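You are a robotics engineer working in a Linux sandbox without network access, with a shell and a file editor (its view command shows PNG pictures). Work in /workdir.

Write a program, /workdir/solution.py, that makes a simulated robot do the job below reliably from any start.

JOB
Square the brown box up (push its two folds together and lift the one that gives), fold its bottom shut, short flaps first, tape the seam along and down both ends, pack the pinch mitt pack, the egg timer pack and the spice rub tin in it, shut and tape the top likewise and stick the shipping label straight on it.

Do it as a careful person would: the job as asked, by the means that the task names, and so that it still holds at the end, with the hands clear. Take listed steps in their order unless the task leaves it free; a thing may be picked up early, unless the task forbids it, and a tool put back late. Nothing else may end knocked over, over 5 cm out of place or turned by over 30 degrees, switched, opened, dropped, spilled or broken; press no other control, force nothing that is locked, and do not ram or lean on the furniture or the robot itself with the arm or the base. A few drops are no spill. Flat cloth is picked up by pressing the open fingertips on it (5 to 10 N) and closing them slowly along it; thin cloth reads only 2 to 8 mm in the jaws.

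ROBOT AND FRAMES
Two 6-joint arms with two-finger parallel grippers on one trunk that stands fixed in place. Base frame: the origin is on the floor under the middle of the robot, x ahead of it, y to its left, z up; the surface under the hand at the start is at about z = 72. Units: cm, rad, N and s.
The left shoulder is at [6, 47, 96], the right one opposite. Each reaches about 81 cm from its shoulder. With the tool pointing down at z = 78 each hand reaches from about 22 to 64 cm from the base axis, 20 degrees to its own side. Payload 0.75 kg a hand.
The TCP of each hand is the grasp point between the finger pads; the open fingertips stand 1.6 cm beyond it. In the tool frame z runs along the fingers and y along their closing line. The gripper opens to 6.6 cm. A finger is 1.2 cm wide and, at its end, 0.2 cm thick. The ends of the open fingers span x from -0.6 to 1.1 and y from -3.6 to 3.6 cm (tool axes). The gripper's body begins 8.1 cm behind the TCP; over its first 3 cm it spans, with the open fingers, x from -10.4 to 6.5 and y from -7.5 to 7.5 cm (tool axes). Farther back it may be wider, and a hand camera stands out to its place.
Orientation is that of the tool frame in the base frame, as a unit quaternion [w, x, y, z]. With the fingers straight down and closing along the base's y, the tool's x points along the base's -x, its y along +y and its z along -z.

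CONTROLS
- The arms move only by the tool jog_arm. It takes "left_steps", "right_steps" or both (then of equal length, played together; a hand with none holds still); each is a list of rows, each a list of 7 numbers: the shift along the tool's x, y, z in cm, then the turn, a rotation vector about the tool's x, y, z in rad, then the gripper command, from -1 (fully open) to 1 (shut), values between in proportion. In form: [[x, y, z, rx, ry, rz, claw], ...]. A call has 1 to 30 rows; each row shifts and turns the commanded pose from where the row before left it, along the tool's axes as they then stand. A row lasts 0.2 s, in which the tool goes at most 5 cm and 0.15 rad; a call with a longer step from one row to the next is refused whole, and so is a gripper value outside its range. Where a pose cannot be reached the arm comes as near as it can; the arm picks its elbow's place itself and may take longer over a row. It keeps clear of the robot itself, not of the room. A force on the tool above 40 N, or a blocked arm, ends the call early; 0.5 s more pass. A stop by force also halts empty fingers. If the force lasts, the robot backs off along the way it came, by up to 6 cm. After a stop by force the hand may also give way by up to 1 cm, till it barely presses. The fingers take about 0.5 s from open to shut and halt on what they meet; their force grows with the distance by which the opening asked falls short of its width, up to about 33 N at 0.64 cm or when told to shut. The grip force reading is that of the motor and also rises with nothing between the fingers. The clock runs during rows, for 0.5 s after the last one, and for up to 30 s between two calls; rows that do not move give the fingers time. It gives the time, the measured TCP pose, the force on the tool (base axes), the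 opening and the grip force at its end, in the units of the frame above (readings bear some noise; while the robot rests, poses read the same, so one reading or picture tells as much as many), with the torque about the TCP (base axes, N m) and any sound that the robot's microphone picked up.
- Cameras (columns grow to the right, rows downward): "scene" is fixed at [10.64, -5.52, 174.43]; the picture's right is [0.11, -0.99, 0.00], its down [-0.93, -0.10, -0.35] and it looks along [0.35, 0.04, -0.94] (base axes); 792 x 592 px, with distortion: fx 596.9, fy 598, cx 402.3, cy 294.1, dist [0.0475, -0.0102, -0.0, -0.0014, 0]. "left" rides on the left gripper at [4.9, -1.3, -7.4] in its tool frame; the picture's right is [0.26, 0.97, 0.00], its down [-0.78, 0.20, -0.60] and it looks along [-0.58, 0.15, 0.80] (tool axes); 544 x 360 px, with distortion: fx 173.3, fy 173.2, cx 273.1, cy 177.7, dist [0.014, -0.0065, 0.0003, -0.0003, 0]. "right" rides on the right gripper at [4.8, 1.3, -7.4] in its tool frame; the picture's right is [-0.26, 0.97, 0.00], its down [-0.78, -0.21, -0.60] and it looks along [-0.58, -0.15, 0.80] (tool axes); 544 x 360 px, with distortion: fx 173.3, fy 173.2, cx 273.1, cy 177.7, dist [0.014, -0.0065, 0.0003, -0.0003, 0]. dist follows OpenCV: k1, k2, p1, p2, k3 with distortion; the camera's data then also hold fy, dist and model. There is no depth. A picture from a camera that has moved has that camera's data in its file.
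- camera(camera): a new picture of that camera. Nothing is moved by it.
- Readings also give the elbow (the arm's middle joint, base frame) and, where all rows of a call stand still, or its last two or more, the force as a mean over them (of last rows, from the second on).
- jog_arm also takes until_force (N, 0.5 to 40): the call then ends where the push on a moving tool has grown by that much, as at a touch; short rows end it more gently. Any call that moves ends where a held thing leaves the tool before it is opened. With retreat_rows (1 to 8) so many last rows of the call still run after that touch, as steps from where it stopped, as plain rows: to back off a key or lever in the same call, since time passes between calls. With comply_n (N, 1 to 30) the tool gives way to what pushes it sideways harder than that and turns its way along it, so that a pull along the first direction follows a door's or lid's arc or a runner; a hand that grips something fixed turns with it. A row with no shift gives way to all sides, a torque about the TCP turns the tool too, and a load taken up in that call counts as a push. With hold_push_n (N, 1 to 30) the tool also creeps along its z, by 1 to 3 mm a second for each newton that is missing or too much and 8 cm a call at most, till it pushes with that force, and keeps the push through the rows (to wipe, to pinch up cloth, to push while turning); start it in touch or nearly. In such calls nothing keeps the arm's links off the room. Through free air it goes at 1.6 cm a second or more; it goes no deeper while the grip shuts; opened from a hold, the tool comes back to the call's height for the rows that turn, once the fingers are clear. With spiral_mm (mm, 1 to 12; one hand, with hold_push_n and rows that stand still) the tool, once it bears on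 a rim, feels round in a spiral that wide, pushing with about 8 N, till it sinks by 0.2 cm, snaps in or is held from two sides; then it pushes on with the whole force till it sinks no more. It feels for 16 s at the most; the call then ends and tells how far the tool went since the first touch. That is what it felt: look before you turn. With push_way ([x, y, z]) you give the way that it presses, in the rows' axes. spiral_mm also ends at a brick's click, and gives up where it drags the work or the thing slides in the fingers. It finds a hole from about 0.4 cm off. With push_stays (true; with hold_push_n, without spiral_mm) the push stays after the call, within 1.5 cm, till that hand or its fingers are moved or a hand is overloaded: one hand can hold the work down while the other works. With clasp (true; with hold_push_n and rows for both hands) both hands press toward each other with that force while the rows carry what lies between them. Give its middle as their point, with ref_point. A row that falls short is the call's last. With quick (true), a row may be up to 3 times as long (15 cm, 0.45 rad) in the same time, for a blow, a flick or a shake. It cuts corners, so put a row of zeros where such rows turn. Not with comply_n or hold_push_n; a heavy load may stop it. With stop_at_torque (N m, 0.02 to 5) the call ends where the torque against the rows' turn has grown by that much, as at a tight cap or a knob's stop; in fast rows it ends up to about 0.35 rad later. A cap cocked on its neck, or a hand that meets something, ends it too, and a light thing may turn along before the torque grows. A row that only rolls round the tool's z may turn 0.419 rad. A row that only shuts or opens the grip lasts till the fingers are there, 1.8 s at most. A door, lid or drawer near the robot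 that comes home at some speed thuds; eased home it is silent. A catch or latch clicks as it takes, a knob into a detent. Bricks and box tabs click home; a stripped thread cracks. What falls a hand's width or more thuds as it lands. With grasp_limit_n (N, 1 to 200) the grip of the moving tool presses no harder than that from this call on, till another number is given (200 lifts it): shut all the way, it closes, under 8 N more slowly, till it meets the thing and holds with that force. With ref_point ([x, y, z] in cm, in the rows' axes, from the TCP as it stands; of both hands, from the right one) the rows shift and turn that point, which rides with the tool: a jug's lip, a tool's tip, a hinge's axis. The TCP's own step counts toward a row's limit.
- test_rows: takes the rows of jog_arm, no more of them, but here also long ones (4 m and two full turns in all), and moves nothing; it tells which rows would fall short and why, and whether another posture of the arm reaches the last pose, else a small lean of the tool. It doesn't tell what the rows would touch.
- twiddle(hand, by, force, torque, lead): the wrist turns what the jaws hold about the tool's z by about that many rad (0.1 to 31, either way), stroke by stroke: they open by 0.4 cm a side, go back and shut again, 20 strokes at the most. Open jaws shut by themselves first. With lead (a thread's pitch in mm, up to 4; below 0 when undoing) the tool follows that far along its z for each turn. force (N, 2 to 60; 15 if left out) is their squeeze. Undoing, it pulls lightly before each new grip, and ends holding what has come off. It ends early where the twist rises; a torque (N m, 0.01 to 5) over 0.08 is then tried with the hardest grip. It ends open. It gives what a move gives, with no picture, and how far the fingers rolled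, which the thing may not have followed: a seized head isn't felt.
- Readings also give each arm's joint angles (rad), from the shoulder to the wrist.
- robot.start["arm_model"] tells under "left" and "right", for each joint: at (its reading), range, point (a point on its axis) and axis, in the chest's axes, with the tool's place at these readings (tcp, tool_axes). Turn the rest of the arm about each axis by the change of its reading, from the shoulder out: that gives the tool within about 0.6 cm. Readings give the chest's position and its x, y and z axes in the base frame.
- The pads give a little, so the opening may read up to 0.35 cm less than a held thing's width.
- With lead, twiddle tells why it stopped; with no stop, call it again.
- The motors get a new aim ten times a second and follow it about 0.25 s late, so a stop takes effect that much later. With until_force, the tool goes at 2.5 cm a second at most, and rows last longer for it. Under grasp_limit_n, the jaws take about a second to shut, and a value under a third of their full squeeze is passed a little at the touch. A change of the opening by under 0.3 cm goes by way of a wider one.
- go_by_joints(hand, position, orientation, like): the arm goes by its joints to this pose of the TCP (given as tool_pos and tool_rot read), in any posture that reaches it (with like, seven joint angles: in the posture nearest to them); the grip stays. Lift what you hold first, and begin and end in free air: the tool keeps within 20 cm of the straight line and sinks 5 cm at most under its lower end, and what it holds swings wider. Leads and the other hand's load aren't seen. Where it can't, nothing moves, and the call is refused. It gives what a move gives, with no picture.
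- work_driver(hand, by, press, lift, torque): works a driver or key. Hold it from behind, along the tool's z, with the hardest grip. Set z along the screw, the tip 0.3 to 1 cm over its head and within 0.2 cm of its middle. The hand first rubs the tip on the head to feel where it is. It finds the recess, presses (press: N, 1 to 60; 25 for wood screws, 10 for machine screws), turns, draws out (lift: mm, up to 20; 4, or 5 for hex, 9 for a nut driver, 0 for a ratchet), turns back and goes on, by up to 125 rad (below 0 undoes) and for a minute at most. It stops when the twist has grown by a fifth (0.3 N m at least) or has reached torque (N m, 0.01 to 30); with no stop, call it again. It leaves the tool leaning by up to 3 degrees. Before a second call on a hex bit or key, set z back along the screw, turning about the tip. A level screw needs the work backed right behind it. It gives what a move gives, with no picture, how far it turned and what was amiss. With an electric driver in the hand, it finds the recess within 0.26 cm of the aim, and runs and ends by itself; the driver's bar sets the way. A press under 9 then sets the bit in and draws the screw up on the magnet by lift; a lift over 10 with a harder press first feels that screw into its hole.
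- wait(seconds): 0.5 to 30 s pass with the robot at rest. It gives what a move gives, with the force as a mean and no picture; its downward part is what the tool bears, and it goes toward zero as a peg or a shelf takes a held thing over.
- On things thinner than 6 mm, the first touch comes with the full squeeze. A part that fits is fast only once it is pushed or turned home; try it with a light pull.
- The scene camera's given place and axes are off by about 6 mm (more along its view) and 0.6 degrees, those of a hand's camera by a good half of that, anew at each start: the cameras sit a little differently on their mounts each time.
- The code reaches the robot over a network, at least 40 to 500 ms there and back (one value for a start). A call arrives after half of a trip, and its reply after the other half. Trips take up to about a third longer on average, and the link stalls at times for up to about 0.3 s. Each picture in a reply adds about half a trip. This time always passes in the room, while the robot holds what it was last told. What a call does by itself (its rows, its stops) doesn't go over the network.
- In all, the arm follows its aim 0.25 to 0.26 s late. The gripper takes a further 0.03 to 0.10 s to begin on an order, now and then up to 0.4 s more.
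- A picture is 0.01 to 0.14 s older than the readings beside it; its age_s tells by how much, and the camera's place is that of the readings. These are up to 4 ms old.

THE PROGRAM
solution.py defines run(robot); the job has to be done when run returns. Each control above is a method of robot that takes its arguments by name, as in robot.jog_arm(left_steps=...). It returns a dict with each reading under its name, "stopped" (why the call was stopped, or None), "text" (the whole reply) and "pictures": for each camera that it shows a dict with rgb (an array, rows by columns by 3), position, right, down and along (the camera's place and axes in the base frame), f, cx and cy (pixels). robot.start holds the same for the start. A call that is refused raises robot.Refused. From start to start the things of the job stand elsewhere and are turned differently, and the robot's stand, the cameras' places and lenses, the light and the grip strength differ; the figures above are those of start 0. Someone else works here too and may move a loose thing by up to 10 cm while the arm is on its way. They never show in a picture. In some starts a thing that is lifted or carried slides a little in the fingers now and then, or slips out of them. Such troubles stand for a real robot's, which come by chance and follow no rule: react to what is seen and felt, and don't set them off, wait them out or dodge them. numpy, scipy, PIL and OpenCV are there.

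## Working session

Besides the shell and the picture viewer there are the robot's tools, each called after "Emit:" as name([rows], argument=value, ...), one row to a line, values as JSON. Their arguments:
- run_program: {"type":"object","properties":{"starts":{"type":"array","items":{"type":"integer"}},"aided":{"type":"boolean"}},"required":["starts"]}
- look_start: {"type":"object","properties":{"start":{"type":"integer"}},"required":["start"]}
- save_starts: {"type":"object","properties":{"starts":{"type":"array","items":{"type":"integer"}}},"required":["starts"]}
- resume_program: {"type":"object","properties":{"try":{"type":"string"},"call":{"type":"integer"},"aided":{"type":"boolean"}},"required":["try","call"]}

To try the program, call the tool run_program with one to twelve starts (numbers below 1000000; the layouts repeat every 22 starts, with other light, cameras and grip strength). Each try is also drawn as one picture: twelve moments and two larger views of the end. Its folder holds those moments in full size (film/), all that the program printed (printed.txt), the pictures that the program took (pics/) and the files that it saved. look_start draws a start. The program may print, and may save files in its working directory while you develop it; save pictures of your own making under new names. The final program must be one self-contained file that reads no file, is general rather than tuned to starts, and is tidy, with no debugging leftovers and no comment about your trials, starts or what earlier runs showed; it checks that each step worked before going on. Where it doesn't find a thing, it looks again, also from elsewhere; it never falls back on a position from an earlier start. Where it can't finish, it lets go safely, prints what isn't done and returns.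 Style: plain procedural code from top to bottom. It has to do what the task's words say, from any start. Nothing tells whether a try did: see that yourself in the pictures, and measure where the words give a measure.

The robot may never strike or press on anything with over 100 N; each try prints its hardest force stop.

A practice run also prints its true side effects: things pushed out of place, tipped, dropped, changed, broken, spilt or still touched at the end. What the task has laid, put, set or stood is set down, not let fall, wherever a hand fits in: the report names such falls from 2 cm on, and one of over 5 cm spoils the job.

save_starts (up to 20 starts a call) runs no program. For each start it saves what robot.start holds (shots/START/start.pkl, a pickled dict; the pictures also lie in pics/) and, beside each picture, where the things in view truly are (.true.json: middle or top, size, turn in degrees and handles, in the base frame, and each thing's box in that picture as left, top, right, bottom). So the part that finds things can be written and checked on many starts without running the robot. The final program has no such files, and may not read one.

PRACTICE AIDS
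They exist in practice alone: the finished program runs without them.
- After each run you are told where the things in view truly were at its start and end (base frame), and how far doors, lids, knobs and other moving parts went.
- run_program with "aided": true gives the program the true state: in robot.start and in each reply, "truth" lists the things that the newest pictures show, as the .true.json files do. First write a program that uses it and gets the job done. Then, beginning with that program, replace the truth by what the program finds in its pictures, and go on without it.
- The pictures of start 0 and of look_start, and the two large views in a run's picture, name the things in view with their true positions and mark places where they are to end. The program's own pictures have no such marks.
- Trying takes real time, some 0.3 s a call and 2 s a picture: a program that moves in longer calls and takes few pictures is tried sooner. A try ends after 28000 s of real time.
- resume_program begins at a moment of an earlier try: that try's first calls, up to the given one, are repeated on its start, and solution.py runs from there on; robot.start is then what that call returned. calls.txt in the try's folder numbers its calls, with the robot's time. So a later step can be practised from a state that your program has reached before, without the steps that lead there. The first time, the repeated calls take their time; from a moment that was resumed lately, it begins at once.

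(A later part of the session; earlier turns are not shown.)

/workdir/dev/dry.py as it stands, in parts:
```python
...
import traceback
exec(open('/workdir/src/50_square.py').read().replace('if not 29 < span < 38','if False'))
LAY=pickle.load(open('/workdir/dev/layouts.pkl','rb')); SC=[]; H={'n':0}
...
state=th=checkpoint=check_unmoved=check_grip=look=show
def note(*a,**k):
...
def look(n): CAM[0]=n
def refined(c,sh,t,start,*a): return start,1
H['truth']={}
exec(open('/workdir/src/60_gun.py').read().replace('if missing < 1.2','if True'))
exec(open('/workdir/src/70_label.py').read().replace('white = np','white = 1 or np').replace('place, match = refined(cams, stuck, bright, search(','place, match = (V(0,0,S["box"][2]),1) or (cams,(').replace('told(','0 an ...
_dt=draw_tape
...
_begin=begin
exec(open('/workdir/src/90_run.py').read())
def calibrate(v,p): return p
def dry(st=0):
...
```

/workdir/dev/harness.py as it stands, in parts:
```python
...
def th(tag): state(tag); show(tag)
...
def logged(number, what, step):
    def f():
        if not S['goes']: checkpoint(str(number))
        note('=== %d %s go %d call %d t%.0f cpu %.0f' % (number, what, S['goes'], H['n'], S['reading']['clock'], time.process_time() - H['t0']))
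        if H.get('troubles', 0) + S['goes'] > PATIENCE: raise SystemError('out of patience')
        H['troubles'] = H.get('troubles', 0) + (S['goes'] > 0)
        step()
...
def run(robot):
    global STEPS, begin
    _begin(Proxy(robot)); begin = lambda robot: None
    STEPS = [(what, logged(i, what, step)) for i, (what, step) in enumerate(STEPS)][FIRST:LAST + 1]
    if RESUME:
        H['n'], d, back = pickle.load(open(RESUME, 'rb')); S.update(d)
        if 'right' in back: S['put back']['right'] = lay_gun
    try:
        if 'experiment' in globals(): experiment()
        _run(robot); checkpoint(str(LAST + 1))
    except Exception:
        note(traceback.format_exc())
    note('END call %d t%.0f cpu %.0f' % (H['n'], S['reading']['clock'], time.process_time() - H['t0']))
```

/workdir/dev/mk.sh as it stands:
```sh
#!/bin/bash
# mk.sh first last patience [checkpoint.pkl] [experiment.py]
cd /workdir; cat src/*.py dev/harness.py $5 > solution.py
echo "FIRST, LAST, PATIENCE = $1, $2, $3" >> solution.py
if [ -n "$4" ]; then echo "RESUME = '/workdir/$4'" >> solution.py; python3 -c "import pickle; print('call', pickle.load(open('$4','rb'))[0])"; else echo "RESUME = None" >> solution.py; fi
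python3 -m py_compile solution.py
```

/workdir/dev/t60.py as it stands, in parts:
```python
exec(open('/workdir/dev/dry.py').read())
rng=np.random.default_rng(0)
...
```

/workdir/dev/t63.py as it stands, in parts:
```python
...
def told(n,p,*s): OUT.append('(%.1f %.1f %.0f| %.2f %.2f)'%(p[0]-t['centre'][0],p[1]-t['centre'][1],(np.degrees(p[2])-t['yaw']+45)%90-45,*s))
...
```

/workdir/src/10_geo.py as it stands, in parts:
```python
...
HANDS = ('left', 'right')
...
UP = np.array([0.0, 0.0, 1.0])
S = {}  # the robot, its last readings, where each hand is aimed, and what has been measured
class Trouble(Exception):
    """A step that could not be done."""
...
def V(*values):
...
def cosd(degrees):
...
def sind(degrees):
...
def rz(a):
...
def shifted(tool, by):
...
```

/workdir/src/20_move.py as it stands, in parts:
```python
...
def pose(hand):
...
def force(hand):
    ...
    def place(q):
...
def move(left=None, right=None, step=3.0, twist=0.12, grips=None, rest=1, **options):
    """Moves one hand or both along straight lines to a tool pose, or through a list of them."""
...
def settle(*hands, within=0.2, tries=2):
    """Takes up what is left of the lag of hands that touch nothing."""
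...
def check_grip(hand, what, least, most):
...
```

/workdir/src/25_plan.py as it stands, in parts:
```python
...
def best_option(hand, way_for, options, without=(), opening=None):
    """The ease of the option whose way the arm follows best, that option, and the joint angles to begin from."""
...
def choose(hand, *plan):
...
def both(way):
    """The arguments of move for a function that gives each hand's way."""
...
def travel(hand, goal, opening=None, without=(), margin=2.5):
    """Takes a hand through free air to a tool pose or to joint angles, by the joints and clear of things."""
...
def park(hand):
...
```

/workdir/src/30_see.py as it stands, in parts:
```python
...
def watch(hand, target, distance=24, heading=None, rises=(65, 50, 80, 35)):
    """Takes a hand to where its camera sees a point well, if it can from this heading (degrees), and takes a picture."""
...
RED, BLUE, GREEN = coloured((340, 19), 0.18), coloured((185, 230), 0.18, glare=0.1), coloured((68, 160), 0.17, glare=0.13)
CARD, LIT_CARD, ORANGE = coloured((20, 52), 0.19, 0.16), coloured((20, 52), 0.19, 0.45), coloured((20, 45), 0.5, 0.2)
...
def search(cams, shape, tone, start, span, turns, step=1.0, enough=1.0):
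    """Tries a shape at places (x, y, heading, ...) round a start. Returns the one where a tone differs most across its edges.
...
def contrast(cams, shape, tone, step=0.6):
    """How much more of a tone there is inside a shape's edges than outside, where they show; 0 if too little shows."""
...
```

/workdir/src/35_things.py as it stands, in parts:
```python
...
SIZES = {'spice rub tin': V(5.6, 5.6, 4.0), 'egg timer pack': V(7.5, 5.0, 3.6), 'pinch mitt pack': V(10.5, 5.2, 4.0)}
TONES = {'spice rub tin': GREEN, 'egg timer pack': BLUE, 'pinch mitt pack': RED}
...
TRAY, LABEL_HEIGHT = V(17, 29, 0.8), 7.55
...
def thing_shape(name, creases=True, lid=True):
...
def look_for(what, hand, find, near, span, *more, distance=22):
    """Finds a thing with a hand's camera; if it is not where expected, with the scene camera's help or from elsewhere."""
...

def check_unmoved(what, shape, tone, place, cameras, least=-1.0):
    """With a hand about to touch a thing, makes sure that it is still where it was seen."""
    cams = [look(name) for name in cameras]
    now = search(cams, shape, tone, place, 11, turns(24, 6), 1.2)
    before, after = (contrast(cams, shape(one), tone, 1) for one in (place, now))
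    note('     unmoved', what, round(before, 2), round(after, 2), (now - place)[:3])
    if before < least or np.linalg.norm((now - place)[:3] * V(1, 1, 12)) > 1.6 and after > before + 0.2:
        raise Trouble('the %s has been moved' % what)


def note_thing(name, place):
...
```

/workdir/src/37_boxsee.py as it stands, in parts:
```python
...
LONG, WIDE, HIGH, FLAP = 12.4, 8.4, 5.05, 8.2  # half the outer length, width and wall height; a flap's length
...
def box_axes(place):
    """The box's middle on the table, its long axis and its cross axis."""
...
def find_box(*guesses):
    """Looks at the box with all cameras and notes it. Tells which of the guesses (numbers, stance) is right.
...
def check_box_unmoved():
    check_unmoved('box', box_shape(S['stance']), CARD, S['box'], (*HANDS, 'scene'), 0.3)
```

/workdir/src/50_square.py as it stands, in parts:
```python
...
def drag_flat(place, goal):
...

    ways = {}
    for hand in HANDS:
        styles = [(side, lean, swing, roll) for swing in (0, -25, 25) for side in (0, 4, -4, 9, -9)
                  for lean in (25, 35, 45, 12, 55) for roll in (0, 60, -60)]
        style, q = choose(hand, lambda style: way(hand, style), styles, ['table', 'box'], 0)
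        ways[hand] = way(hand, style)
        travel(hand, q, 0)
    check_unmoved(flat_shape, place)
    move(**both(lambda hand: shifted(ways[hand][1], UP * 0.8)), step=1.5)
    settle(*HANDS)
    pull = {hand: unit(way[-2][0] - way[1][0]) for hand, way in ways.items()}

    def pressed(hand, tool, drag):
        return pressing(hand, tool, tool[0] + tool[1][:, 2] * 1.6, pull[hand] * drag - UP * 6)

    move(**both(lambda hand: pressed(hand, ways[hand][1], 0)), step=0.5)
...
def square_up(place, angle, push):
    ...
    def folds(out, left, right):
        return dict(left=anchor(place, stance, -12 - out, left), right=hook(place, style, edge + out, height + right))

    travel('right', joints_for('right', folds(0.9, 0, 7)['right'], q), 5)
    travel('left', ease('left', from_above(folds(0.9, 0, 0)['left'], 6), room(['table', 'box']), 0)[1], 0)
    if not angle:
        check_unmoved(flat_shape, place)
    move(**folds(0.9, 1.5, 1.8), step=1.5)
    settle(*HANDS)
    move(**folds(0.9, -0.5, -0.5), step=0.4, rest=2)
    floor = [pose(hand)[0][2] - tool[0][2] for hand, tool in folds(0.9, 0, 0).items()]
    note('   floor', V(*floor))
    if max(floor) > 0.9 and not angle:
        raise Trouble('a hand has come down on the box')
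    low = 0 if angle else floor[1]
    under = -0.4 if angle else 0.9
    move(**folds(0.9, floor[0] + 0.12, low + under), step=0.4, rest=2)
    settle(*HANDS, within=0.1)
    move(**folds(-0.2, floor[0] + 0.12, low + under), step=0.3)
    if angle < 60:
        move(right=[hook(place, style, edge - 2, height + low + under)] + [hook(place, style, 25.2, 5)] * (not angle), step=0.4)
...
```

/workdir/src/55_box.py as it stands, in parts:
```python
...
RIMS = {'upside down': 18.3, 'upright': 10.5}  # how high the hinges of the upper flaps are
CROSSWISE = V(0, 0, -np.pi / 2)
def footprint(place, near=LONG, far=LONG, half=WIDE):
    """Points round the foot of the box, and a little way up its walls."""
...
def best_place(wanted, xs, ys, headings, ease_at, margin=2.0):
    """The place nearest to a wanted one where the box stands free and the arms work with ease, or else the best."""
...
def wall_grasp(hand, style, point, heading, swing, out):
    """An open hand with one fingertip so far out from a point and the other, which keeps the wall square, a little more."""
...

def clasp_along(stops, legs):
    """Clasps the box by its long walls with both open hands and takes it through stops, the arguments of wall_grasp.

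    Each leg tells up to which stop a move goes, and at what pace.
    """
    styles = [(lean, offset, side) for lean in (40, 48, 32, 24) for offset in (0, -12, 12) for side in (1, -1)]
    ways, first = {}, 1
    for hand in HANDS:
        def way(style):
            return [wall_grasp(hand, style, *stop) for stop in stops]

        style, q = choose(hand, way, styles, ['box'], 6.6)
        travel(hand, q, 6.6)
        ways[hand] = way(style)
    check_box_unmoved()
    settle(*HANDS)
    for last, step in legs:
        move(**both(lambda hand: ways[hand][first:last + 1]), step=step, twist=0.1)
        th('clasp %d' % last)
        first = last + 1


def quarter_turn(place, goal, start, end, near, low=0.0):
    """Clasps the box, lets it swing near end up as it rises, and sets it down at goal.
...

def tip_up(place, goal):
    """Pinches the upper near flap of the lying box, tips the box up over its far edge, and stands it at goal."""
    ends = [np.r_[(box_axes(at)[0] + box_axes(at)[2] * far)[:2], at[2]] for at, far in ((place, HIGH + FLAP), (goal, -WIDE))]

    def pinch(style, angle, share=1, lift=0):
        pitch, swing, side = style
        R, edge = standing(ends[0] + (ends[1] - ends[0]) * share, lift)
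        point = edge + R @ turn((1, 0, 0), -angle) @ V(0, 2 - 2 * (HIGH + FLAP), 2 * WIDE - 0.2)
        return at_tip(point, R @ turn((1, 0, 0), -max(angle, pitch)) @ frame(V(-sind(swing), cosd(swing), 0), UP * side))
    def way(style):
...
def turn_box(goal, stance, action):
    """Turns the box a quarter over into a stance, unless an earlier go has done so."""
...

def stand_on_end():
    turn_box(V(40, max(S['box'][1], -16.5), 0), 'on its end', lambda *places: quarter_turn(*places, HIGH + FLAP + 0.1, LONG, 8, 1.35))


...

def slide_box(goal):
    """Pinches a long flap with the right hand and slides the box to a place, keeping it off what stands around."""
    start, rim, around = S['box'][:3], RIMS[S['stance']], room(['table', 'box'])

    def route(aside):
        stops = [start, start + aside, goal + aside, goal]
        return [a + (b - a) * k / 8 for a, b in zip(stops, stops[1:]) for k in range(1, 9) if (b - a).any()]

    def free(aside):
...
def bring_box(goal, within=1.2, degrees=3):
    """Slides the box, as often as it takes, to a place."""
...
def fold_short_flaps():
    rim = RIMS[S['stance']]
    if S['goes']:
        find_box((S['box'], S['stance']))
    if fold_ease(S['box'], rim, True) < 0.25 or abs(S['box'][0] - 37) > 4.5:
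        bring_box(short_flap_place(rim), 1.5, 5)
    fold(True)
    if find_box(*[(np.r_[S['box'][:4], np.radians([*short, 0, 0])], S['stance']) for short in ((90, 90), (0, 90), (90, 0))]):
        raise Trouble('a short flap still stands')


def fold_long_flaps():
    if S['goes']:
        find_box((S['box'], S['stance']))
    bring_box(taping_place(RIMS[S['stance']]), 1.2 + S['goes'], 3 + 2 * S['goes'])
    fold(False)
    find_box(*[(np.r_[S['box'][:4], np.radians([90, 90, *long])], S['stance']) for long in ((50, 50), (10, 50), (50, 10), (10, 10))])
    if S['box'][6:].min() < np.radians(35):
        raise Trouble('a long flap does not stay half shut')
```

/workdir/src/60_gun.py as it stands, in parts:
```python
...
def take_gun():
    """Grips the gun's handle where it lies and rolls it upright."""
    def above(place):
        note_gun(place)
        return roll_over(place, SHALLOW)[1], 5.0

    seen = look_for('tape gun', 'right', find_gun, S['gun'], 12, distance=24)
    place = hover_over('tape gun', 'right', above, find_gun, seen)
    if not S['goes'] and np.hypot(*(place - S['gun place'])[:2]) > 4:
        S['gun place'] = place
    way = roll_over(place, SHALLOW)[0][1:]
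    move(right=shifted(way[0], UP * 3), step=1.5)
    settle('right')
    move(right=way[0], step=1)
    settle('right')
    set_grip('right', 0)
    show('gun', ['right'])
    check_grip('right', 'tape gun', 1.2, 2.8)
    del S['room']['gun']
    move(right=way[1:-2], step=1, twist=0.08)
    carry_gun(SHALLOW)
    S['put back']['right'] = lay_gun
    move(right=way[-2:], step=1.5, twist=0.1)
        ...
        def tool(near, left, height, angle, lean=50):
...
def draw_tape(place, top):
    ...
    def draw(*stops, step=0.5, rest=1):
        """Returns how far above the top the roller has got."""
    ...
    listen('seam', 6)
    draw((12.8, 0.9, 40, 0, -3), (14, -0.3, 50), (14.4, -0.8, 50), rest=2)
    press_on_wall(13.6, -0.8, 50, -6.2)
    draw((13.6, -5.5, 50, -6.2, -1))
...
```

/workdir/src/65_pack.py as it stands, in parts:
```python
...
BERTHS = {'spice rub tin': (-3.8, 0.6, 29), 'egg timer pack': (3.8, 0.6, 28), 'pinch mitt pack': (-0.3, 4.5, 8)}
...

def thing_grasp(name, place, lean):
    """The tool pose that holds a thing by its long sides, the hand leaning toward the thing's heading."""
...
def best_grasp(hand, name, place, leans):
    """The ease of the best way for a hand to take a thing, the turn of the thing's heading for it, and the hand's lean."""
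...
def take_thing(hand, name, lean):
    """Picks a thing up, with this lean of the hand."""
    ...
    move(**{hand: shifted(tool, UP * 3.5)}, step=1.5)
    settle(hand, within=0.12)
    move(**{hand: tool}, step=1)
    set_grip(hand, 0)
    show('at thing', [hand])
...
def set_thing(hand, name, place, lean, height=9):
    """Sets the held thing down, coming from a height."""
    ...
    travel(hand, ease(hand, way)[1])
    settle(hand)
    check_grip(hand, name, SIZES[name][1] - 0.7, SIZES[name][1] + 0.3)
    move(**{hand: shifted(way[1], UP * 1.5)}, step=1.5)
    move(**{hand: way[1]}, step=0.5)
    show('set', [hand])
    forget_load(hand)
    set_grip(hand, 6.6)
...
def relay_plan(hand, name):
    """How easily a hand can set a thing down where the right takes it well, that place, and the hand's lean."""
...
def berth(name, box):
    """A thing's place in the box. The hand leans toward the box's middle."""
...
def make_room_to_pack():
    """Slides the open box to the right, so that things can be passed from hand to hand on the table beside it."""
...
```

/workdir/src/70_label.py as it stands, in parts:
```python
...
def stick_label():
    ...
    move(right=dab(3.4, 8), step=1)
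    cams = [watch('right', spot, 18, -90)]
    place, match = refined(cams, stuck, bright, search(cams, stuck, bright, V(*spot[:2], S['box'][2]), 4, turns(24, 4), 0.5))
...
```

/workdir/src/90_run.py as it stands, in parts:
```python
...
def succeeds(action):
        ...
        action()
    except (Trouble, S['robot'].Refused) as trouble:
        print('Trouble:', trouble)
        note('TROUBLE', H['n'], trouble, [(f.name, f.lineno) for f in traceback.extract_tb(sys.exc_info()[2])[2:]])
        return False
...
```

```bash
cd /workdir && python3 - <<'E'
import re,glob
from collections import defaultdict
D=defaultdict(list)
for f in sorted(glob.glob('runs/08[23]_start*/log.txt')):
    step=None; last=None
    for l in open(f):
        m=re.match(r'=== (\d+)',l)
        if m:
            if last: D[step].append(last)
            step=int(m[1]); last=None
        m=re.search(r'saw \[\d+\] box .*\[([-\d. ]+)\] ',l)
        if m:
            v=[float(x) for x in m[1].split()]
            if len(v)>1: last='%.2f/%+.2f'%(v[0],v[0]-max(v[1:]))
for k in sorted(D): print(k,' '.join(D[k]))
E
sed -n 1,34p src/40_flat.py
```

```text
2 0.75/+0.04 0.79/+0.27 0.76/+0.13 0.81/+0.30 0.83/+0.11 0.84/+0.24 0.77/-0.01 0.80/+0.10 0.78/+0.26 0.74/+0.44 0.83/+0.21 0.77/+0.24 0.82/+0.21 0.89/+0.34
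3 0.79/+0.53 0.71/+0.48 0.80/+0.61 0.85/+0.69 0.81/+0.64 0.84/+0.61 0.80/+0.67 0.70/+0.47 0.74/+0.52 0.78/+0.57 0.81/+0.57 0.75/+0.45 0.79/+0.62
4 0.78/+0.07 0.74/+0.05 0.80/+0.04 0.80/+0.00 0.82/+0.01 0.74/+0.04 0.86/+0.02 0.77/-0.02 0.78/-0.01 0.80/+0.01 0.66/+0.01 0.74/+0.01 0.77/+0.03 0.76/+0.05 0.75/+0.03 0.71/+0.05
5 0.78/+0.15 0.67/+0.13 0.84/+0.16 0.81/+0.19 0.76/+0.10 0.81/+0.15 0.79/+0.18 0.70/+0.15 0.76/+0.20 0.74/+0.13 0.74/+0.16 0.72/+0.16 0.70/+0.18
6 0.36/+0.03 0.62/+0.22 0.44/-0.01 0.73/+0.15 0.52/+0.08 0.80/+0.13 0.71/+0.08 0.62/+0.08 0.73/+0.17 0.69/+0.09 0.66/+0.06 0.67/+0.12 0.70/+0.07
7 0.59/+0.40 0.70/+0.37 0.64/+0.42 0.70/+0.53 0.65/+0.43 0.72/+0.50 0.71/+0.49 0.51/+0.22
8 0.79/+0.50 0.80/+0.46 0.75/+0.46 0.79/+0.48 0.79/+0.45 0.73/+0.48 0.84/+0.59 0.55/+0.23
9 0.81/+0.01 0.75/+0.01 0.79/+0.01 0.81/+0.00 0.80/+0.00 0.77/+0.63 0.82/+0.04
13 0.77/+0.05 0.65/+0.02 0.71/+0.01 0.73/+0.05 0.79/+0.03
14 0.78/+0.16 0.79/+0.19 0.74/+0.17 0.80/+0.19 0.77/+0.17
15 0.74/+0.17 0.72/+0.10 0.73/+0.17 0.73/+0.13 0.68/+0.12
# ---------------------------------------------------------------- the flat box, and measuring the arms against it

def flat_edges():
    """The edges of the flat box's upper layer: x from the lower long wall's middle toward the right fold."""
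    edges = []
    for s in (1, -1):
        for a, b, outward in (((-11.6, 12.8), (3.6, 12.8), (0, 1)), ((4.4, 13.15), (27.6, 13.15), (0, 1)),
                              ((-11.7, 5.5), (-11.7, 12.6), (-1, 0)), ((27.7, 5.5), (27.7, 13), (1, 0)),
                              ((3.72, 5.5), (3.72, 12.6), (1, 0)), ((4.28, 5.5), (4.28, 12.6), (-1, 0))):
            ends = [(x, y * s, np.interp(x, (-12, 4), (0.78, 1.3))) for x, y in (a, b)]
            edges.append((*ends, (outward[0], outward[1] * s, 0)))
    return edge_points(edges)


FLAT = flat_edges()


def flat_shape(place):
    return drawn(FLAT, rz(place[2]), V(place[0], place[1], TABLE))


def find_flat(cams, near, span, most):
    place = search(cams, flat_shape, LIT_CARD, near, span, turns(most, 3), 1.3)
    place, _, hits, share, _ = fit_edges(cams, flat_shape, place, (3, 3, 0.1), CARD, (12, 8, 5, 3, 2))
    told('flat', place, hits, share)
    return place if hits > 70 and share > 0.6 else None


def note_flat(place):
    S['box'], S['stance'] = place, 'flat'
    R, at = standing(place, 0.7)
    S['room']['box'] = [block(at + R[:, 0] * 8, (40.4, 26.4, 1.4), R)]
```

```bash
cd /workdir && grep -h "floor" runs/08[0-3]_start*/log.txt | tr -s ' ' | tr '\n' ' '; echo; grep -H "span" runs/08[1-3]_start*/log.txt | sed -E 's/runs.//; s/.log.txt: +span//' | cut -c1-18 | tr '\n' ';'; echo; grep -n "^6[01]\b\|^ *6[01][: ]" runs/083_start38/calls.txt | cut -c1-300; dev/L 083 34 15 15 150 | sed -n 10,42p
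```

```text
 floor [-0.22 0.17]  floor [-0.25 0.15]  floor [-0.28 0.15]  floor [-0.11 -0.07]  floor [-0.16 0.01]  floor [ 0.05 -0.08]  floor [-0.2 0.13]  floor [-0.16 -0.53]  floor [-0.24 0.14]  floor [-0.51 -0.28]  floor [-0.1 -0.09]  floor [-0.17 0.04]  floor [-0.03 -0.04]  floor [-0.26 0.16]  floor [-0.26 0.16]  floor [-0.24 0.16]  floor [-0.51 -0.3 ]  floor [-0.04 0.06]  floor [ 0.18 -0.02]  floor [-0.12 -0.06]  floor [-0.37 0.09]  floor [-0.03 0.15]  floor [0.11 0.41]  floor [0.2 0.43]  floor [0.05 0.03] 
081_start10 33.309;081_start13 32.926;081_start20 35.022;081_start3 31.6818;081_start6 33.0705;081_start9 32.7138;082_start10 33.413;082_start13 32.933;082_start20 34.855;082_start3 22.8193;082_start3 32.5353;082_start6 33.2090;082_start9 32.6584;083_start28 33.483;083_start29 34.931;083_start31 34.429;083_start34 34.341;083_start36 35.351;083_start38 35.667;083_start42 35.344;
60:60 104.0 s jog_arm
61:61 104.9 s jog_arm
both [541] r tip [35.72 -7.63 119.08] lag [-0.16 -0.08 0.14] [0 -0 0] F [7 4 -5] gap 2.17
in [543] l tip [34.76 -11.84 125.21] lag [0.06 -0.24 -0.46] [0 1 -0] F [-2 2 -0] gap 2.14
in [543] r tip [35.65 -4.49 119.58] lag [-0.14 0.01 0.1 ] [0 0 0] F [-0 -1 3] gap 3.65
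deep [546] l tip [34.52 0.24 125.76] lag [-0.17 -0.16 0.08] [-0 -1 -0] F [10 -11 4] gap 4.97
deep [546] r tip [35.69 -4.42 119.12] lag [-0.1 0.08 -0.35] [-0 1 0] F [-0 -1 -0] gap 1.37
 gun slip [0.37 0.61 0.26] [0.3 1.19 -1.87] 0.62 ERR [-0.09 0.33 0.32]
[-15.7 1 17 ] [555] roller a -15.81 z 1.08 y 0.02 F [2 1 0] T 0.21 1.37 [0 0]
 choose left (np.float64(0.94), (25, 90, 30))
 unmoved 0.81 0.81 [0 0 0]
 press left 0.06 [-4 16 24]
[-15.7 -4.8 17 ] [565] roller a -15.80 z -4.74 y 0.05 F [-1 0 1] T 0.16 1.37 [0 0]
[-13.6 -4.8 17 6.2] [566] roller a -12.78 z -5.23 y 0.18 F [25 7 -7] T -0.94 1.41 [0 0]
 missing 0.8
 call 567 ['heard: rip, rip']
[-13.6 -0.8 17 6.2 2 ] [567] roller a -12.70 z -0.94 y 0.46 F [7 2 -7] T -0.83 1.41 [0 0]
[-11.5 1.74 17 0.5 ] [568] roller a -11.20 z 1.36 y 0.07 F [18 8 -4] T 0.23 1.36 [0 0]
 stretch far end 2
 call 569 ['heard: rip']
[-11.5 1.2 17 0.5 -10 ] [569] roller a -11.02 z 1.02 y -0.03 F [3 1 10] T -0.14 1.36 [0 0]
 call 570 ['heard: rip, rip']
[-2 1.2 17 0.5 -10 ] [570] roller a -1.99 z 0.99 y -0.10 F [12 4 1] T -0.29 1.36 [0 -0.18]
 press left -0.01 [-8 10 25]
 call 573 ['heard: rip, rip, rip, rip']
[7 1.2 23 0.5 -10 ] [573] roller a 7.00 z 1.01 y 0.02 F [6 5 4] T -0.44 1.36 [0 -0.18]
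 call 574 ['heard: rip, rip']
[11.3 1.2 30 0.5 -7 ] [574] roller a 11.13 z 0.92 y 0.19 F [9 4 -1] T -0.51 1.36 [0 -0.19]
 stretch seam 9
[14.4 -0.8 50 ] [575] roller a 12.64 z 0.71 y 0.57 F [2 2 8] T -0.68 1.36 [0 -0.19]
[13.6 -0.8 50 -6.2] [576] roller a 10.38 z 0.77 y -0.46 F [-4 -7 4] T 0.25 1.36 [0 -0.19]
 missing -0.5
 call 577 ['heard: rip, rip']
[13.6 -5.5 50 -6.2 -1 ] [577] roller a 8.37 z -0.81 y 0.01 F [-3 -5 11] T -1.41 1.59 [0 -0.19]
 stretch near end 2
```

```bash
cd /workdir && grep -hE "^\[ ?(14.4|13.6) " runs/083_start{28,29,34,38,31,36,42}/log.txt | tr -s ' ' | sed 's/roller //' | cut -c1-110 | head -48
```

```text
[14.4 -0.8 50. ] [322] a 14.25 z -0.30 y 0.36 F [-1. 1. 3.] T 0.41 1.27 [0. 0.33]
[13.6 -0.8 50. -6.2] [323] a 13.24 z 0.01 y 0.33 F [-13. -7. -3.] T 1.36 1.36 [0. 0.33]
[13.6 -5.5 50. -6.2 -1. ] [324] a 13.19 z -5.03 y 0.09 F [-3. 1. 4.] T 1.24 1.37 [0. 0.33]
[13.6 -5.5 34. -3. ] [325] a 13.37 z -4.96 y 0.36 F [ -7. 1. -12.] T 0.82 1.37 [0. 0.33]
[14.4 -0.8 50. ] [646] a 14.31 z -1.02 y 0.20 F [2. 1. 4.] T 0.31 1.34 [ 0. -0.02]
[13.6 -0.8 50. -6.2] [647] a 13.18 z -0.44 y 0.27 F [-11. -6. 0.] T 1.22 1.46 [ 0. -0.02]
[13.6 -5.5 50. -6.2 -1. ] [648] a 12.96 z -5.50 y -0.02 F [-6. -4. 6.] T 1.15 1.47 [ 0. -0.02]
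[13.6 -5.5 34. -3. ] [649] a 13.33 z -5.36 y 0.41 F [-7. -2. -8.] T 0.68 1.47 [ 0. -0.02]
[14.4 -0.8 50. ] [250] a 14.29 z -0.26 y 0.25 F [1. 0. 3.] T 0.29 1.42 [0. 0.42]
[13.6 -0.8 50. -6.2] [251] a 13.12 z 0.26 y 0.16 F [-12. -7. -4.] T 1.19 1.45 [0. 0.42]
[13.6 -5.5 50. -6.2 -1. ] [252] a 13.14 z -4.83 y 0.06 F [-5. 1. 5.] T 1.09 1.45 [0. 0.42]
[13.6 -5.5 34. -3. ] [253] a 13.27 z -4.85 y 0.11 F [ -4. 1. -13.] T 0.81 1.45 [0. 0.42]
[14.4 -0.8 50. ] [566] a 14.32 z -0.48 y 0.10 F [2. 2. 4.] T 0.36 1.42 [0. 0.39]
[13.6 -0.8 50. -6.2] [567] a 13.25 z -0.04 y 0.16 F [-11. -6. 0.] T 1.19 1.44 [0. 0.39]
[13.6 -5.5 50. -6.2 -1. ] [568] a 13.08 z -5.03 y -0.03 F [-7. -4. 5.] T 1.18 1.45 [0. 0.39]
[13.6 -5.5 34. -3. ] [569] a 13.28 z -4.88 y 0.33 F [-7. -2. -8.] T 0.67 1.45 [0. 0.39]
[14.4 -0.8 50. ] [254] a 14.38 z -1.03 y -0.10 F [0. 0. 3.] T 0.33 1.4 [ 0. -0.22]
[13.6 -0.8 50. -6.2] [255] a 13.13 z -0.61 y -0.12 F [-11. -6. -5.] T 1.28 1.42 [ 0. -0.22]
[13.6 -5.5 50. -6.2 -1. ] [256] a 13.13 z -5.61 y -0.20 F [-3. 1. 4.] T 1.21 1.42 [ 0. -0.22]
[13.6 -5.5 34. -3. ] [257] a 13.40 z -5.64 y -0.06 F [ -4. 0. -15.] T 0.85 1.43 [ 0. -0.22]
[14.4 -0.8 50. ] [575] a 12.64 z 0.71 y 0.57 F [2. 2. 8.] T -0.68 1.36 [ 0. -0.19]
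[13.6 -0.8 50. -6.2] [576] a 10.38 z 0.77 y -0.46 F [-4. -7. 4.] T 0.25 1.36 [ 0. -0.19]
[13.6 -5.5 50. -6.2 -1. ] [577] a 8.37 z -0.81 y 0.01 F [-3. -5. 11.] T -1.41 1.59 [ 0. -0.19]
[13.6 -5.5 34. -3. ] [578] a 7.56 z -0.79 y 0.92 F [-5. -4. 6.] T -1.67 1.67 [ 0. -0.19]
[14.4 -0.8 50. ] [653] a 14.20 z -0.99 y 0.53 F [1. 2. 5.] T 0.32 1.35 [ 0. -0.28]
[13.6 -0.8 50. -6.2] [654] a 13.43 z -1.12 y 0.42 F [-11. -7. 4.] T 1.32 1.39 [ 0. -0.28]
[13.6 -5.5 50. -6.2 -1. ] [655] a 13.44 z -6.12 y 0.20 F [-9. -5. 1.] T 1.36 1.39 [ 0. -0.28]
[13.6 -5.5 34. -3. ] [656] a 13.73 z -5.71 y 0.80 F [-9. -2. -6.] T 0.79 1.4 [ 0. -0.28]
[14.4 -0.8 50. ] [268] a 14.78 z -0.32 y -0.05 F [1. 0. 4.] T 0.27 1.31 [0. 0.34]
[13.6 -0.8 50. -6.2] [269] a 13.53 z -0.21 y 0.11 F [-10. -8. -4.] T 1.14 1.35 [0. 0.34]
[13.6 -5.5 50. -6.2 -1. ] [270] a 13.58 z -5.00 y -0.24 F [-4. 0. 5.] T 1.11 1.35 [0. 0.34]
[13.6 -5.5 34. -3. ] [271] a 13.90 z -5.16 y 0.06 F [ -3. -0. -14.] T 0.84 1.35 [0. 0.34]
[14.4 -0.8 50. ] [585] a 14.31 z -1.17 y -0.19 F [2. 2. 3.] T 0.41 1.23 [0. 0.12]
[13.6 -0.8 50. -6.2] [586] a 13.17 z -0.72 y 0.02 F [-11. -5. -1.] T 1.23 1.29 [0. 0.12]
[13.6 -5.5 50. -6.2 -1. ] [587] a 13.16 z -5.79 y -0.34 F [-5. -5. 5.] T 1.27 1.29 [0. 0.12]
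[13.6 -5.5 34. -3. ] [588] a 13.44 z -5.51 y -0.06 F [ -7. -1. -12.] T 0.79 1.29 [0. 0.12]
[14.4 -0.8 50. ] [249] a 14.46 z -0.87 y -0.05 F [ 1. -1. 3.] T 0.27 1.4 [ 0. -0.22]
[13.6 -0.8 50. -6.2] [250] a 12.85 z -0.00 y 0.00 F [-10. -6. -2.] T 0.97 1.43 [ 0. -0.22]
[13.6 -0.8 50. -6.2] [251] a 12.40 z -0.27 y -0.11 F [-11. -7. -2.] T 1.10 1.52 [-0.63 -0.22]
[13.6 -5.5 50. -6.2 -1. ] [252] a 12.42 z -5.24 y -0.16 F [-4. -0. 4.] T 0.98 1.53 [-0.63 -0.22]
[13.6 -5.5 34. -3. ] [253] a 12.70 z -5.12 y 0.18 F [ -2. 2. -13.] T 0.52 1.53 [-0.63 -0.22]
[14.4 -0.8 50. ] [252] a 14.66 z -0.55 y 0.31 F [1. 1. 4.] T 0.30 1.38 [0. 0.17]
[13.6 -0.8 50. -6.2] [253] a 13.34 z -0.16 y 0.33 F [-13. -9. -2.] T 1.21 1.39 [0. 0.17]
[13.6 -5.5 50. -6.2 -1. ] [254] a 13.43 z -5.20 y 0.05 F [-4. 1. 5.] T 1.19 1.39 [0. 0.17]
[13.6 -5.5 34. -3. ] [255] a 13.59 z -5.19 y 0.21 F [ -4. 1. -15.] T 0.87 1.39 [0. 0.17]
[14.4 -0.8 50. ] [326] a 14.16 z -0.94 y 0.34 F [0. 0. 4.] T 0.32 1.37 [ 0. -0.19]
[13.6 -0.8 50. -6.2] [327] a 13.17 z -0.66 y 0.26 F [-11. -4. -7.] T 1.23 1.38 [ 0. -0.19]
[13.6 -5.5 50. -6.2 -1. ] [328] a 13.19 z -5.57 y 0.32 F [-4. 3. 1.] T 1.20 1.38 [ 0. -0.19]
```

```bash
cd /workdir && python3 - <<'E'
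p='src/50_square.py'; s=open(p).read()
s=s.replace("check_unmoved(flat_shape, place)","check_unmoved('flat box', flat_shape, CARD, place)")
s=s.replace('''    move(**folds(0.9, -0.5, -0.5), step=0.4, rest=2)
    floor = [pose(hand)[0][2] - tool[0][2] for hand, tool in folds(0.9, 0, 0).items()]
    note('   floor', V(*floor))
''','''    depth = V(-0.3, -0.15)
    for _ in range(2):
        move(**folds(0.9, *depth), step=0.4, rest=2)
        floor = V(*[pose(hand)[0][2] - tool[0][2] for hand, tool in folds(0.9, 0, 0).items()])
        depth = np.minimum(depth, floor - 0.4)
        note('   floor', floor, force('right').round())
''')
open(p,'w').write(s)

p='src/35_things.py'; s=open(p).read()
s=s.replace('''def check_unmoved(what, shape, tone, place, cameras, least=-1.0):
    """With a hand about to touch a thing, makes sure that it is still where it was seen."""''','''def check_unmoved(what, shape, tone, place, cameras=(*HANDS, 'scene'), least=0.3):
    """With a hand about to touch a thing, makes sure that it shows where it was seen, and no better elsewhere."""''')
open(p,'w').write(s)
p='src/37_boxsee.py'; s=open(p).read()
s=s.replace("CARD, S['box'], (*HANDS, 'scene'), 0.3)","CARD, S['box'])")
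open(p,'w').write(s)

p='src/55_box.py'; s=open(p).read()
a=s.index('def clasp_along'); b=s.index('def tip_up')
s=s[:a]+'''def clasp_plan(hand, stops):
    """The arguments of choose for one hand's way through stops, the arguments of wall_grasp."""
    styles = [(lean, offset, side) for lean in (40, 48, 32, 24) for offset in (0, -12, 12) for side in (1, -1)]
    return hand, lambda style: [wall_grasp(hand, style, *stop) for stop in stops], styles, ['box'], 6.6


def clasp_along(stops, legs):
    """Clasps the box by its long walls with both open hands and takes it through stops.

    Each leg tells up to which stop a move goes, and at what pace.
    """
    ways, first = {}, 2
    for hand in HANDS:
        plan = clasp_plan(hand, stops)
        style, q = choose(*plan)
        travel(hand, q, 6.6)
        ways[hand] = plan[1](style)
    check_box_unmoved()
    move(**both(lambda hand: ways[hand][1]), step=1.5)
    settle(*HANDS)
    for last, step in legs:
        move(**both(lambda hand: ways[hand][first:last + 1]), step=step, twist=0.1)
        th('clasp %d' % last)
        first = last + 1


def turning_stops(place, goal, start, end, near, low=0.0):
    """The stops that clasp the box, let it swing near end up as it rises, and set it down at goal.

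    start and end tell how far it reaches below its middle before and after; the fingertips are so much
    nearer and lower than the middle, so that it hangs straight under them.
    """
    def stop(angle, lift, out):
        at = place + (goal - place) * angle / 90 + CROSSWISE
        middle, _, across = box_axes(at)
        height = (start - low) * cosd(angle) + (end + near) * sind(angle)
        point = middle - across * np.interp(angle, (0, 90), (near, low)) + UP * (height + lift)
        return point, at[2], angle - 45, WIDE + 0.4 + out

    top = np.hypot(start - low, end + near) - end - near + 1.5
    stops = [stop(0, 0, 4.5), stop(0, 0, 2), stop(0, 0, -1.3)] + [stop(angle, 1.5, -1.3) for angle in range(10, 61, 10)]
    return stops + [stop(75, top + 0.3, -1.3), stop(90, top, -1.3), stop(90, -0.2, -1.3), stop(90, -0.2, 2.5)]


def shove_box(goal):
    """Slides the box to a place between both hands."""
    def stop(place, out):
        return box_axes(place)[0] + UP * (RIMS[S['stance']] - 3.5), place[2] - np.pi / 2, 0, WIDE + 0.4 + out

    stops = [stop(S['box'], out) for out in (4.5, 2, -1.5)] + [stop(goal, -1.5), stop(goal, 2.5)]
    clasp_along(stops, ((2, 0.6), (3, 0.8), (4, 0.6)))


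'''+s[b:]
a=s.index('def stand_on_end'); b=s.index('def slide_box')
s=s[:a]+'''def quarter_turn(stance, x, *measures):
    """Turns the box over its far edge between both hands, and stands it about so far ahead."""
    def ease_at(goal):
        stops = turning_stops(S['box'][:3], goal, *measures)
        return 0.3 + min(best_option(*clasp_plan(hand, stops))[0] for hand in HANDS)

    def swing(place, goal):
        clasp_along(turning_stops(place, goal, *measures), ((2, 0.6), (5, 1), (8, 1), (10, 1), (11, 0.6), (12, 0.6)))

    turn_box(best_place(V(x, max(S['box'][1], -15), 0), (x, x - 1.5), range(-20, -10), (0, 6), ease_at), stance, swing)


def stand_on_end():
    quarter_turn('on its end', 40, HIGH + FLAP + 0.1, LONG, 8, 1.35)


def stand_upright():
    quarter_turn('upright', 37, LONG, HIGH + 0.4, 3.5)


'''+s[b:]
open(p,'w').write(s)

p='src/60_gun.py'; s=open(p).read()
s=s.replace('''    draw((12.8, 0.9, 40, 0, -3), (14, -0.3, 50), (14.4, -0.8, 50), rest=2)
''','''    draw((12.8, 0.9, 40, 0, -3), (14, -0.3, 50), rest=0)
    while draw((14.4, -0.8, 50), rest=2) > -0.2:
        off[0] += 0.7
        if off[0] > 3:
            raise Trouble('the tape gun does not get round the near edge')
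''')
s=s.replace('''    move(right=shifted(way[0], UP * 3), step=1.5)
    settle('right')
''','''    move(right=shifted(way[0], UP * 3), step=1.5)
    settle('right')
    check_unmoved('tape gun', gun_shape, RED, place, ['right'], -1)
''')
open(p,'w').write(s)

p='src/65_pack.py'; s=open(p).read()
s=s.replace('''    settle(hand, within=0.12)
''','''    settle(hand, within=0.12)
    check_unmoved(name, thing_shape(name, creases=False), TONES[name], place, [hand], -1)
''')
s=s.replace('''    settle(hand)
    check_grip(hand, name, SIZES[name][1] - 0.7, SIZES[name][1] + 0.3)
    move(**{hand: shifted(way[1], UP * 1.5)}, step=1.5)
''','''    settle(hand)
    check_grip(hand, name, SIZES[name][1] - 0.7, SIZES[name][1] + 0.3)
    if in_box(place):
        check_box_unmoved()
    move(**{hand: shifted(way[1], UP * 1.5)}, step=1.5)
''')
s=s.replace('''def thing_grasp(''','''def in_box(place):
    return bool((np.abs((place - S['box'][:4])[:2] @ rz(S['box'][2])[:2, :2]) < (LONG, WIDE)).all())


def thing_grasp(''')
a=s.index("    if S['goes']:\n        find_box((S['box'], S['stance']))\n    tray")
s=s[:a]+'''    if S['goes']:
        find_box((S['box'], S['stance']))
    tray = footprint(S['tray'], TRAY[0] / 2, TRAY[0] / 2, TRAY[1] / 2)[:, 1].min()
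    wanted = min(tray - 27, -17, *[S[name][1] - 20 for name in SIZES if name in S['room']])
    bring_box(best_place(V(38, wanted, 0), (36, 38), range(-32, -14), (0,), ease_at, 3.5), 2, 6)


def put_in(name):
    """Puts a thing in the box; if the right hand cannot take it well where it stands, it is set down elsewhere first."""
    lean = BERTHS[name][2]
    direct = best_grasp('right', name, S[name], [lean])[0]
    if direct < 0.45:
        (score, spot, first_lean), hand = max(((relay_plan(hand, name), hand) for hand in HANDS), key=lambda plan: plan[0][0])
        if score > max(direct, 0):
            park(HANDS[hand == 'left'])
            take_thing(hand, name, first_lean)
            set_thing(hand, name, spot, first_lean)
    park('left')
    take_thing('right', name, lean)
    set_thing('right', name, berth(name, S['box']), lean, 21 - BERTHS[name][1])
    state('packed', 'right', 'scene')
    told(name, S[name])
    if contrast([look('right')], thing_shape(name, creases=False)(S[name]), TONES[name]) < 0.25:
        raise Trouble('the %s does not show in the box' % name)


def pack(name):
    if S['goes']:
        note_thing(name, look_for(name, 'left' if S[name][1] > 0 else 'right', find_thing, S[name], 14, name))
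    if not in_box(S[name]):
        if S['goes']:
            make_room_to_pack()
        put_in(name)
    del S['room'][name]
'''
open(p,'w').write(s)
p='dev/dry.py'; s=open(p).read()
s=s.replace("H['truth']={}","H['truth']={}\ndef contrast(*a): return 1\ncheck_box_unmoved=show")
open(p,'w').write(s)
E
dev/dryall
```

```text
0 5s 2:B-0.0>0.8(40,-10,-90)
1 6s 3:P1.0(38,-10,-88)
2 6s 3:P1.0(38,-13,-88)
3 7s 2:B0.7>1.0(42,-10,-78)
4 6s 2:B0.6>1.0(36,-9,-90)
5 6s 2:B0.4>1.0(38,-8,-90)
6 6s 3:P1.0(38,-10,-88)
7 6s 2:B-0.7>0.7(34,-7,-90) r0.5
8 6s 2:B0.8>1.0(42,-10,-96)
9 10s 2:B0.7>1.0(38,-17,-90)
10 6s 2:B-0.1>0.9(38,-14,-84)
11 5s 3:P1.0(38,-10,-88)
12 6s 2:B0.2>1.0(44,-8,-84)
13 7s 2:B-0.3>1.0(44,-12,-96) R0.3
14 8s 2:B-2.2>1.0(40,-18,-78) | 11:R0.4
15 8s 2:B-0.1>1.0(40,-17,-84) R0.4
16 6s 3:P1.0(38,-15,-88)
17 6s 2:B-0.2>0.9(38,-14,-90) R0.5
18 6s 2:r0.0 R0.4
19 6s 3:P1.0(38,-14,-88)
20 14s 2:B-0.8>0.6(34,-21,-90) l0.3 B-3.1>0.7(34,-21,-90) l0.5 | 3:P0.7(35,-20,-82) r0.5 | 8:P0.7(37,-20,6) l0.4 R0.2 | 11:R0.3 R0.3 | 13:P0.6(35,-20,-82) r0.5
21 6s 2:B-1.5>0.9(38,-18,-90)
```

```bash
cd /workdir && python3 - <<'E'
p='src/65_pack.py'; s=open(p).read()
s=s.replace("    move(**{hand: way[1]}, step=0.5)\n","    move(**{hand: way[1]}, step=0.5, until_force=20)\n")
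open(p,'w').write(s)
p='src/70_label.py'; s=open(p).read()
s=s.replace("cams = [watch('right', spot, 18, -90)]","cams = [watch('right', spot, 18, -90), look('scene')]")
open(p,'w').write(s)
p='src/90_run.py'; s=open(p).read()
s=s.replace("except (Trouble, S['robot'].Refused) as trouble:","except Exception as trouble:")
s=s.replace("note('TROUBLE', H['n'], trouble,","note('TROUBLE', H['n'], type(trouble).__name__, trouble,")
open(p,'w').write(s)
p='dev/harness.py'; s=open(p).read()
s=s.replace("raise SystemError('out of patience')","raise KeyboardInterrupt('out of patience')").replace("    except Exception:\n        note(traceback","    except BaseException:\n        note(traceback")
open(p,'w').write(s)
E
cat > dev/R <<'E'
#!/bin/bash
# R run : one-line summary per start + troubles
for d in /workdir/runs/$1_start*; do echo "$(basename $d): $(grep -h '^END' $d/log.txt) | $(tail -1 $d/printed.txt | cut -c1-60) | rips $(grep -h stretch $d/log.txt | awk '{printf "%s ",$NF}') | $(grep -h 'saw .* label' $d/log.txt | tail -1 | sed -E 's/.*\] \[/[/; s/ +/ /g')"
awk '/^=== /{s=$2} /^TROUBLE/{print "     step",s,$0}' $d/log.txt | sed -E "s/, [0-9]+\)/)/g; s/[(')]//g" | cut -c1-${2:-200}; done
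E
chmod +x dev/R; dev/mk.sh 0 17 5
```

```text
(no output)
```

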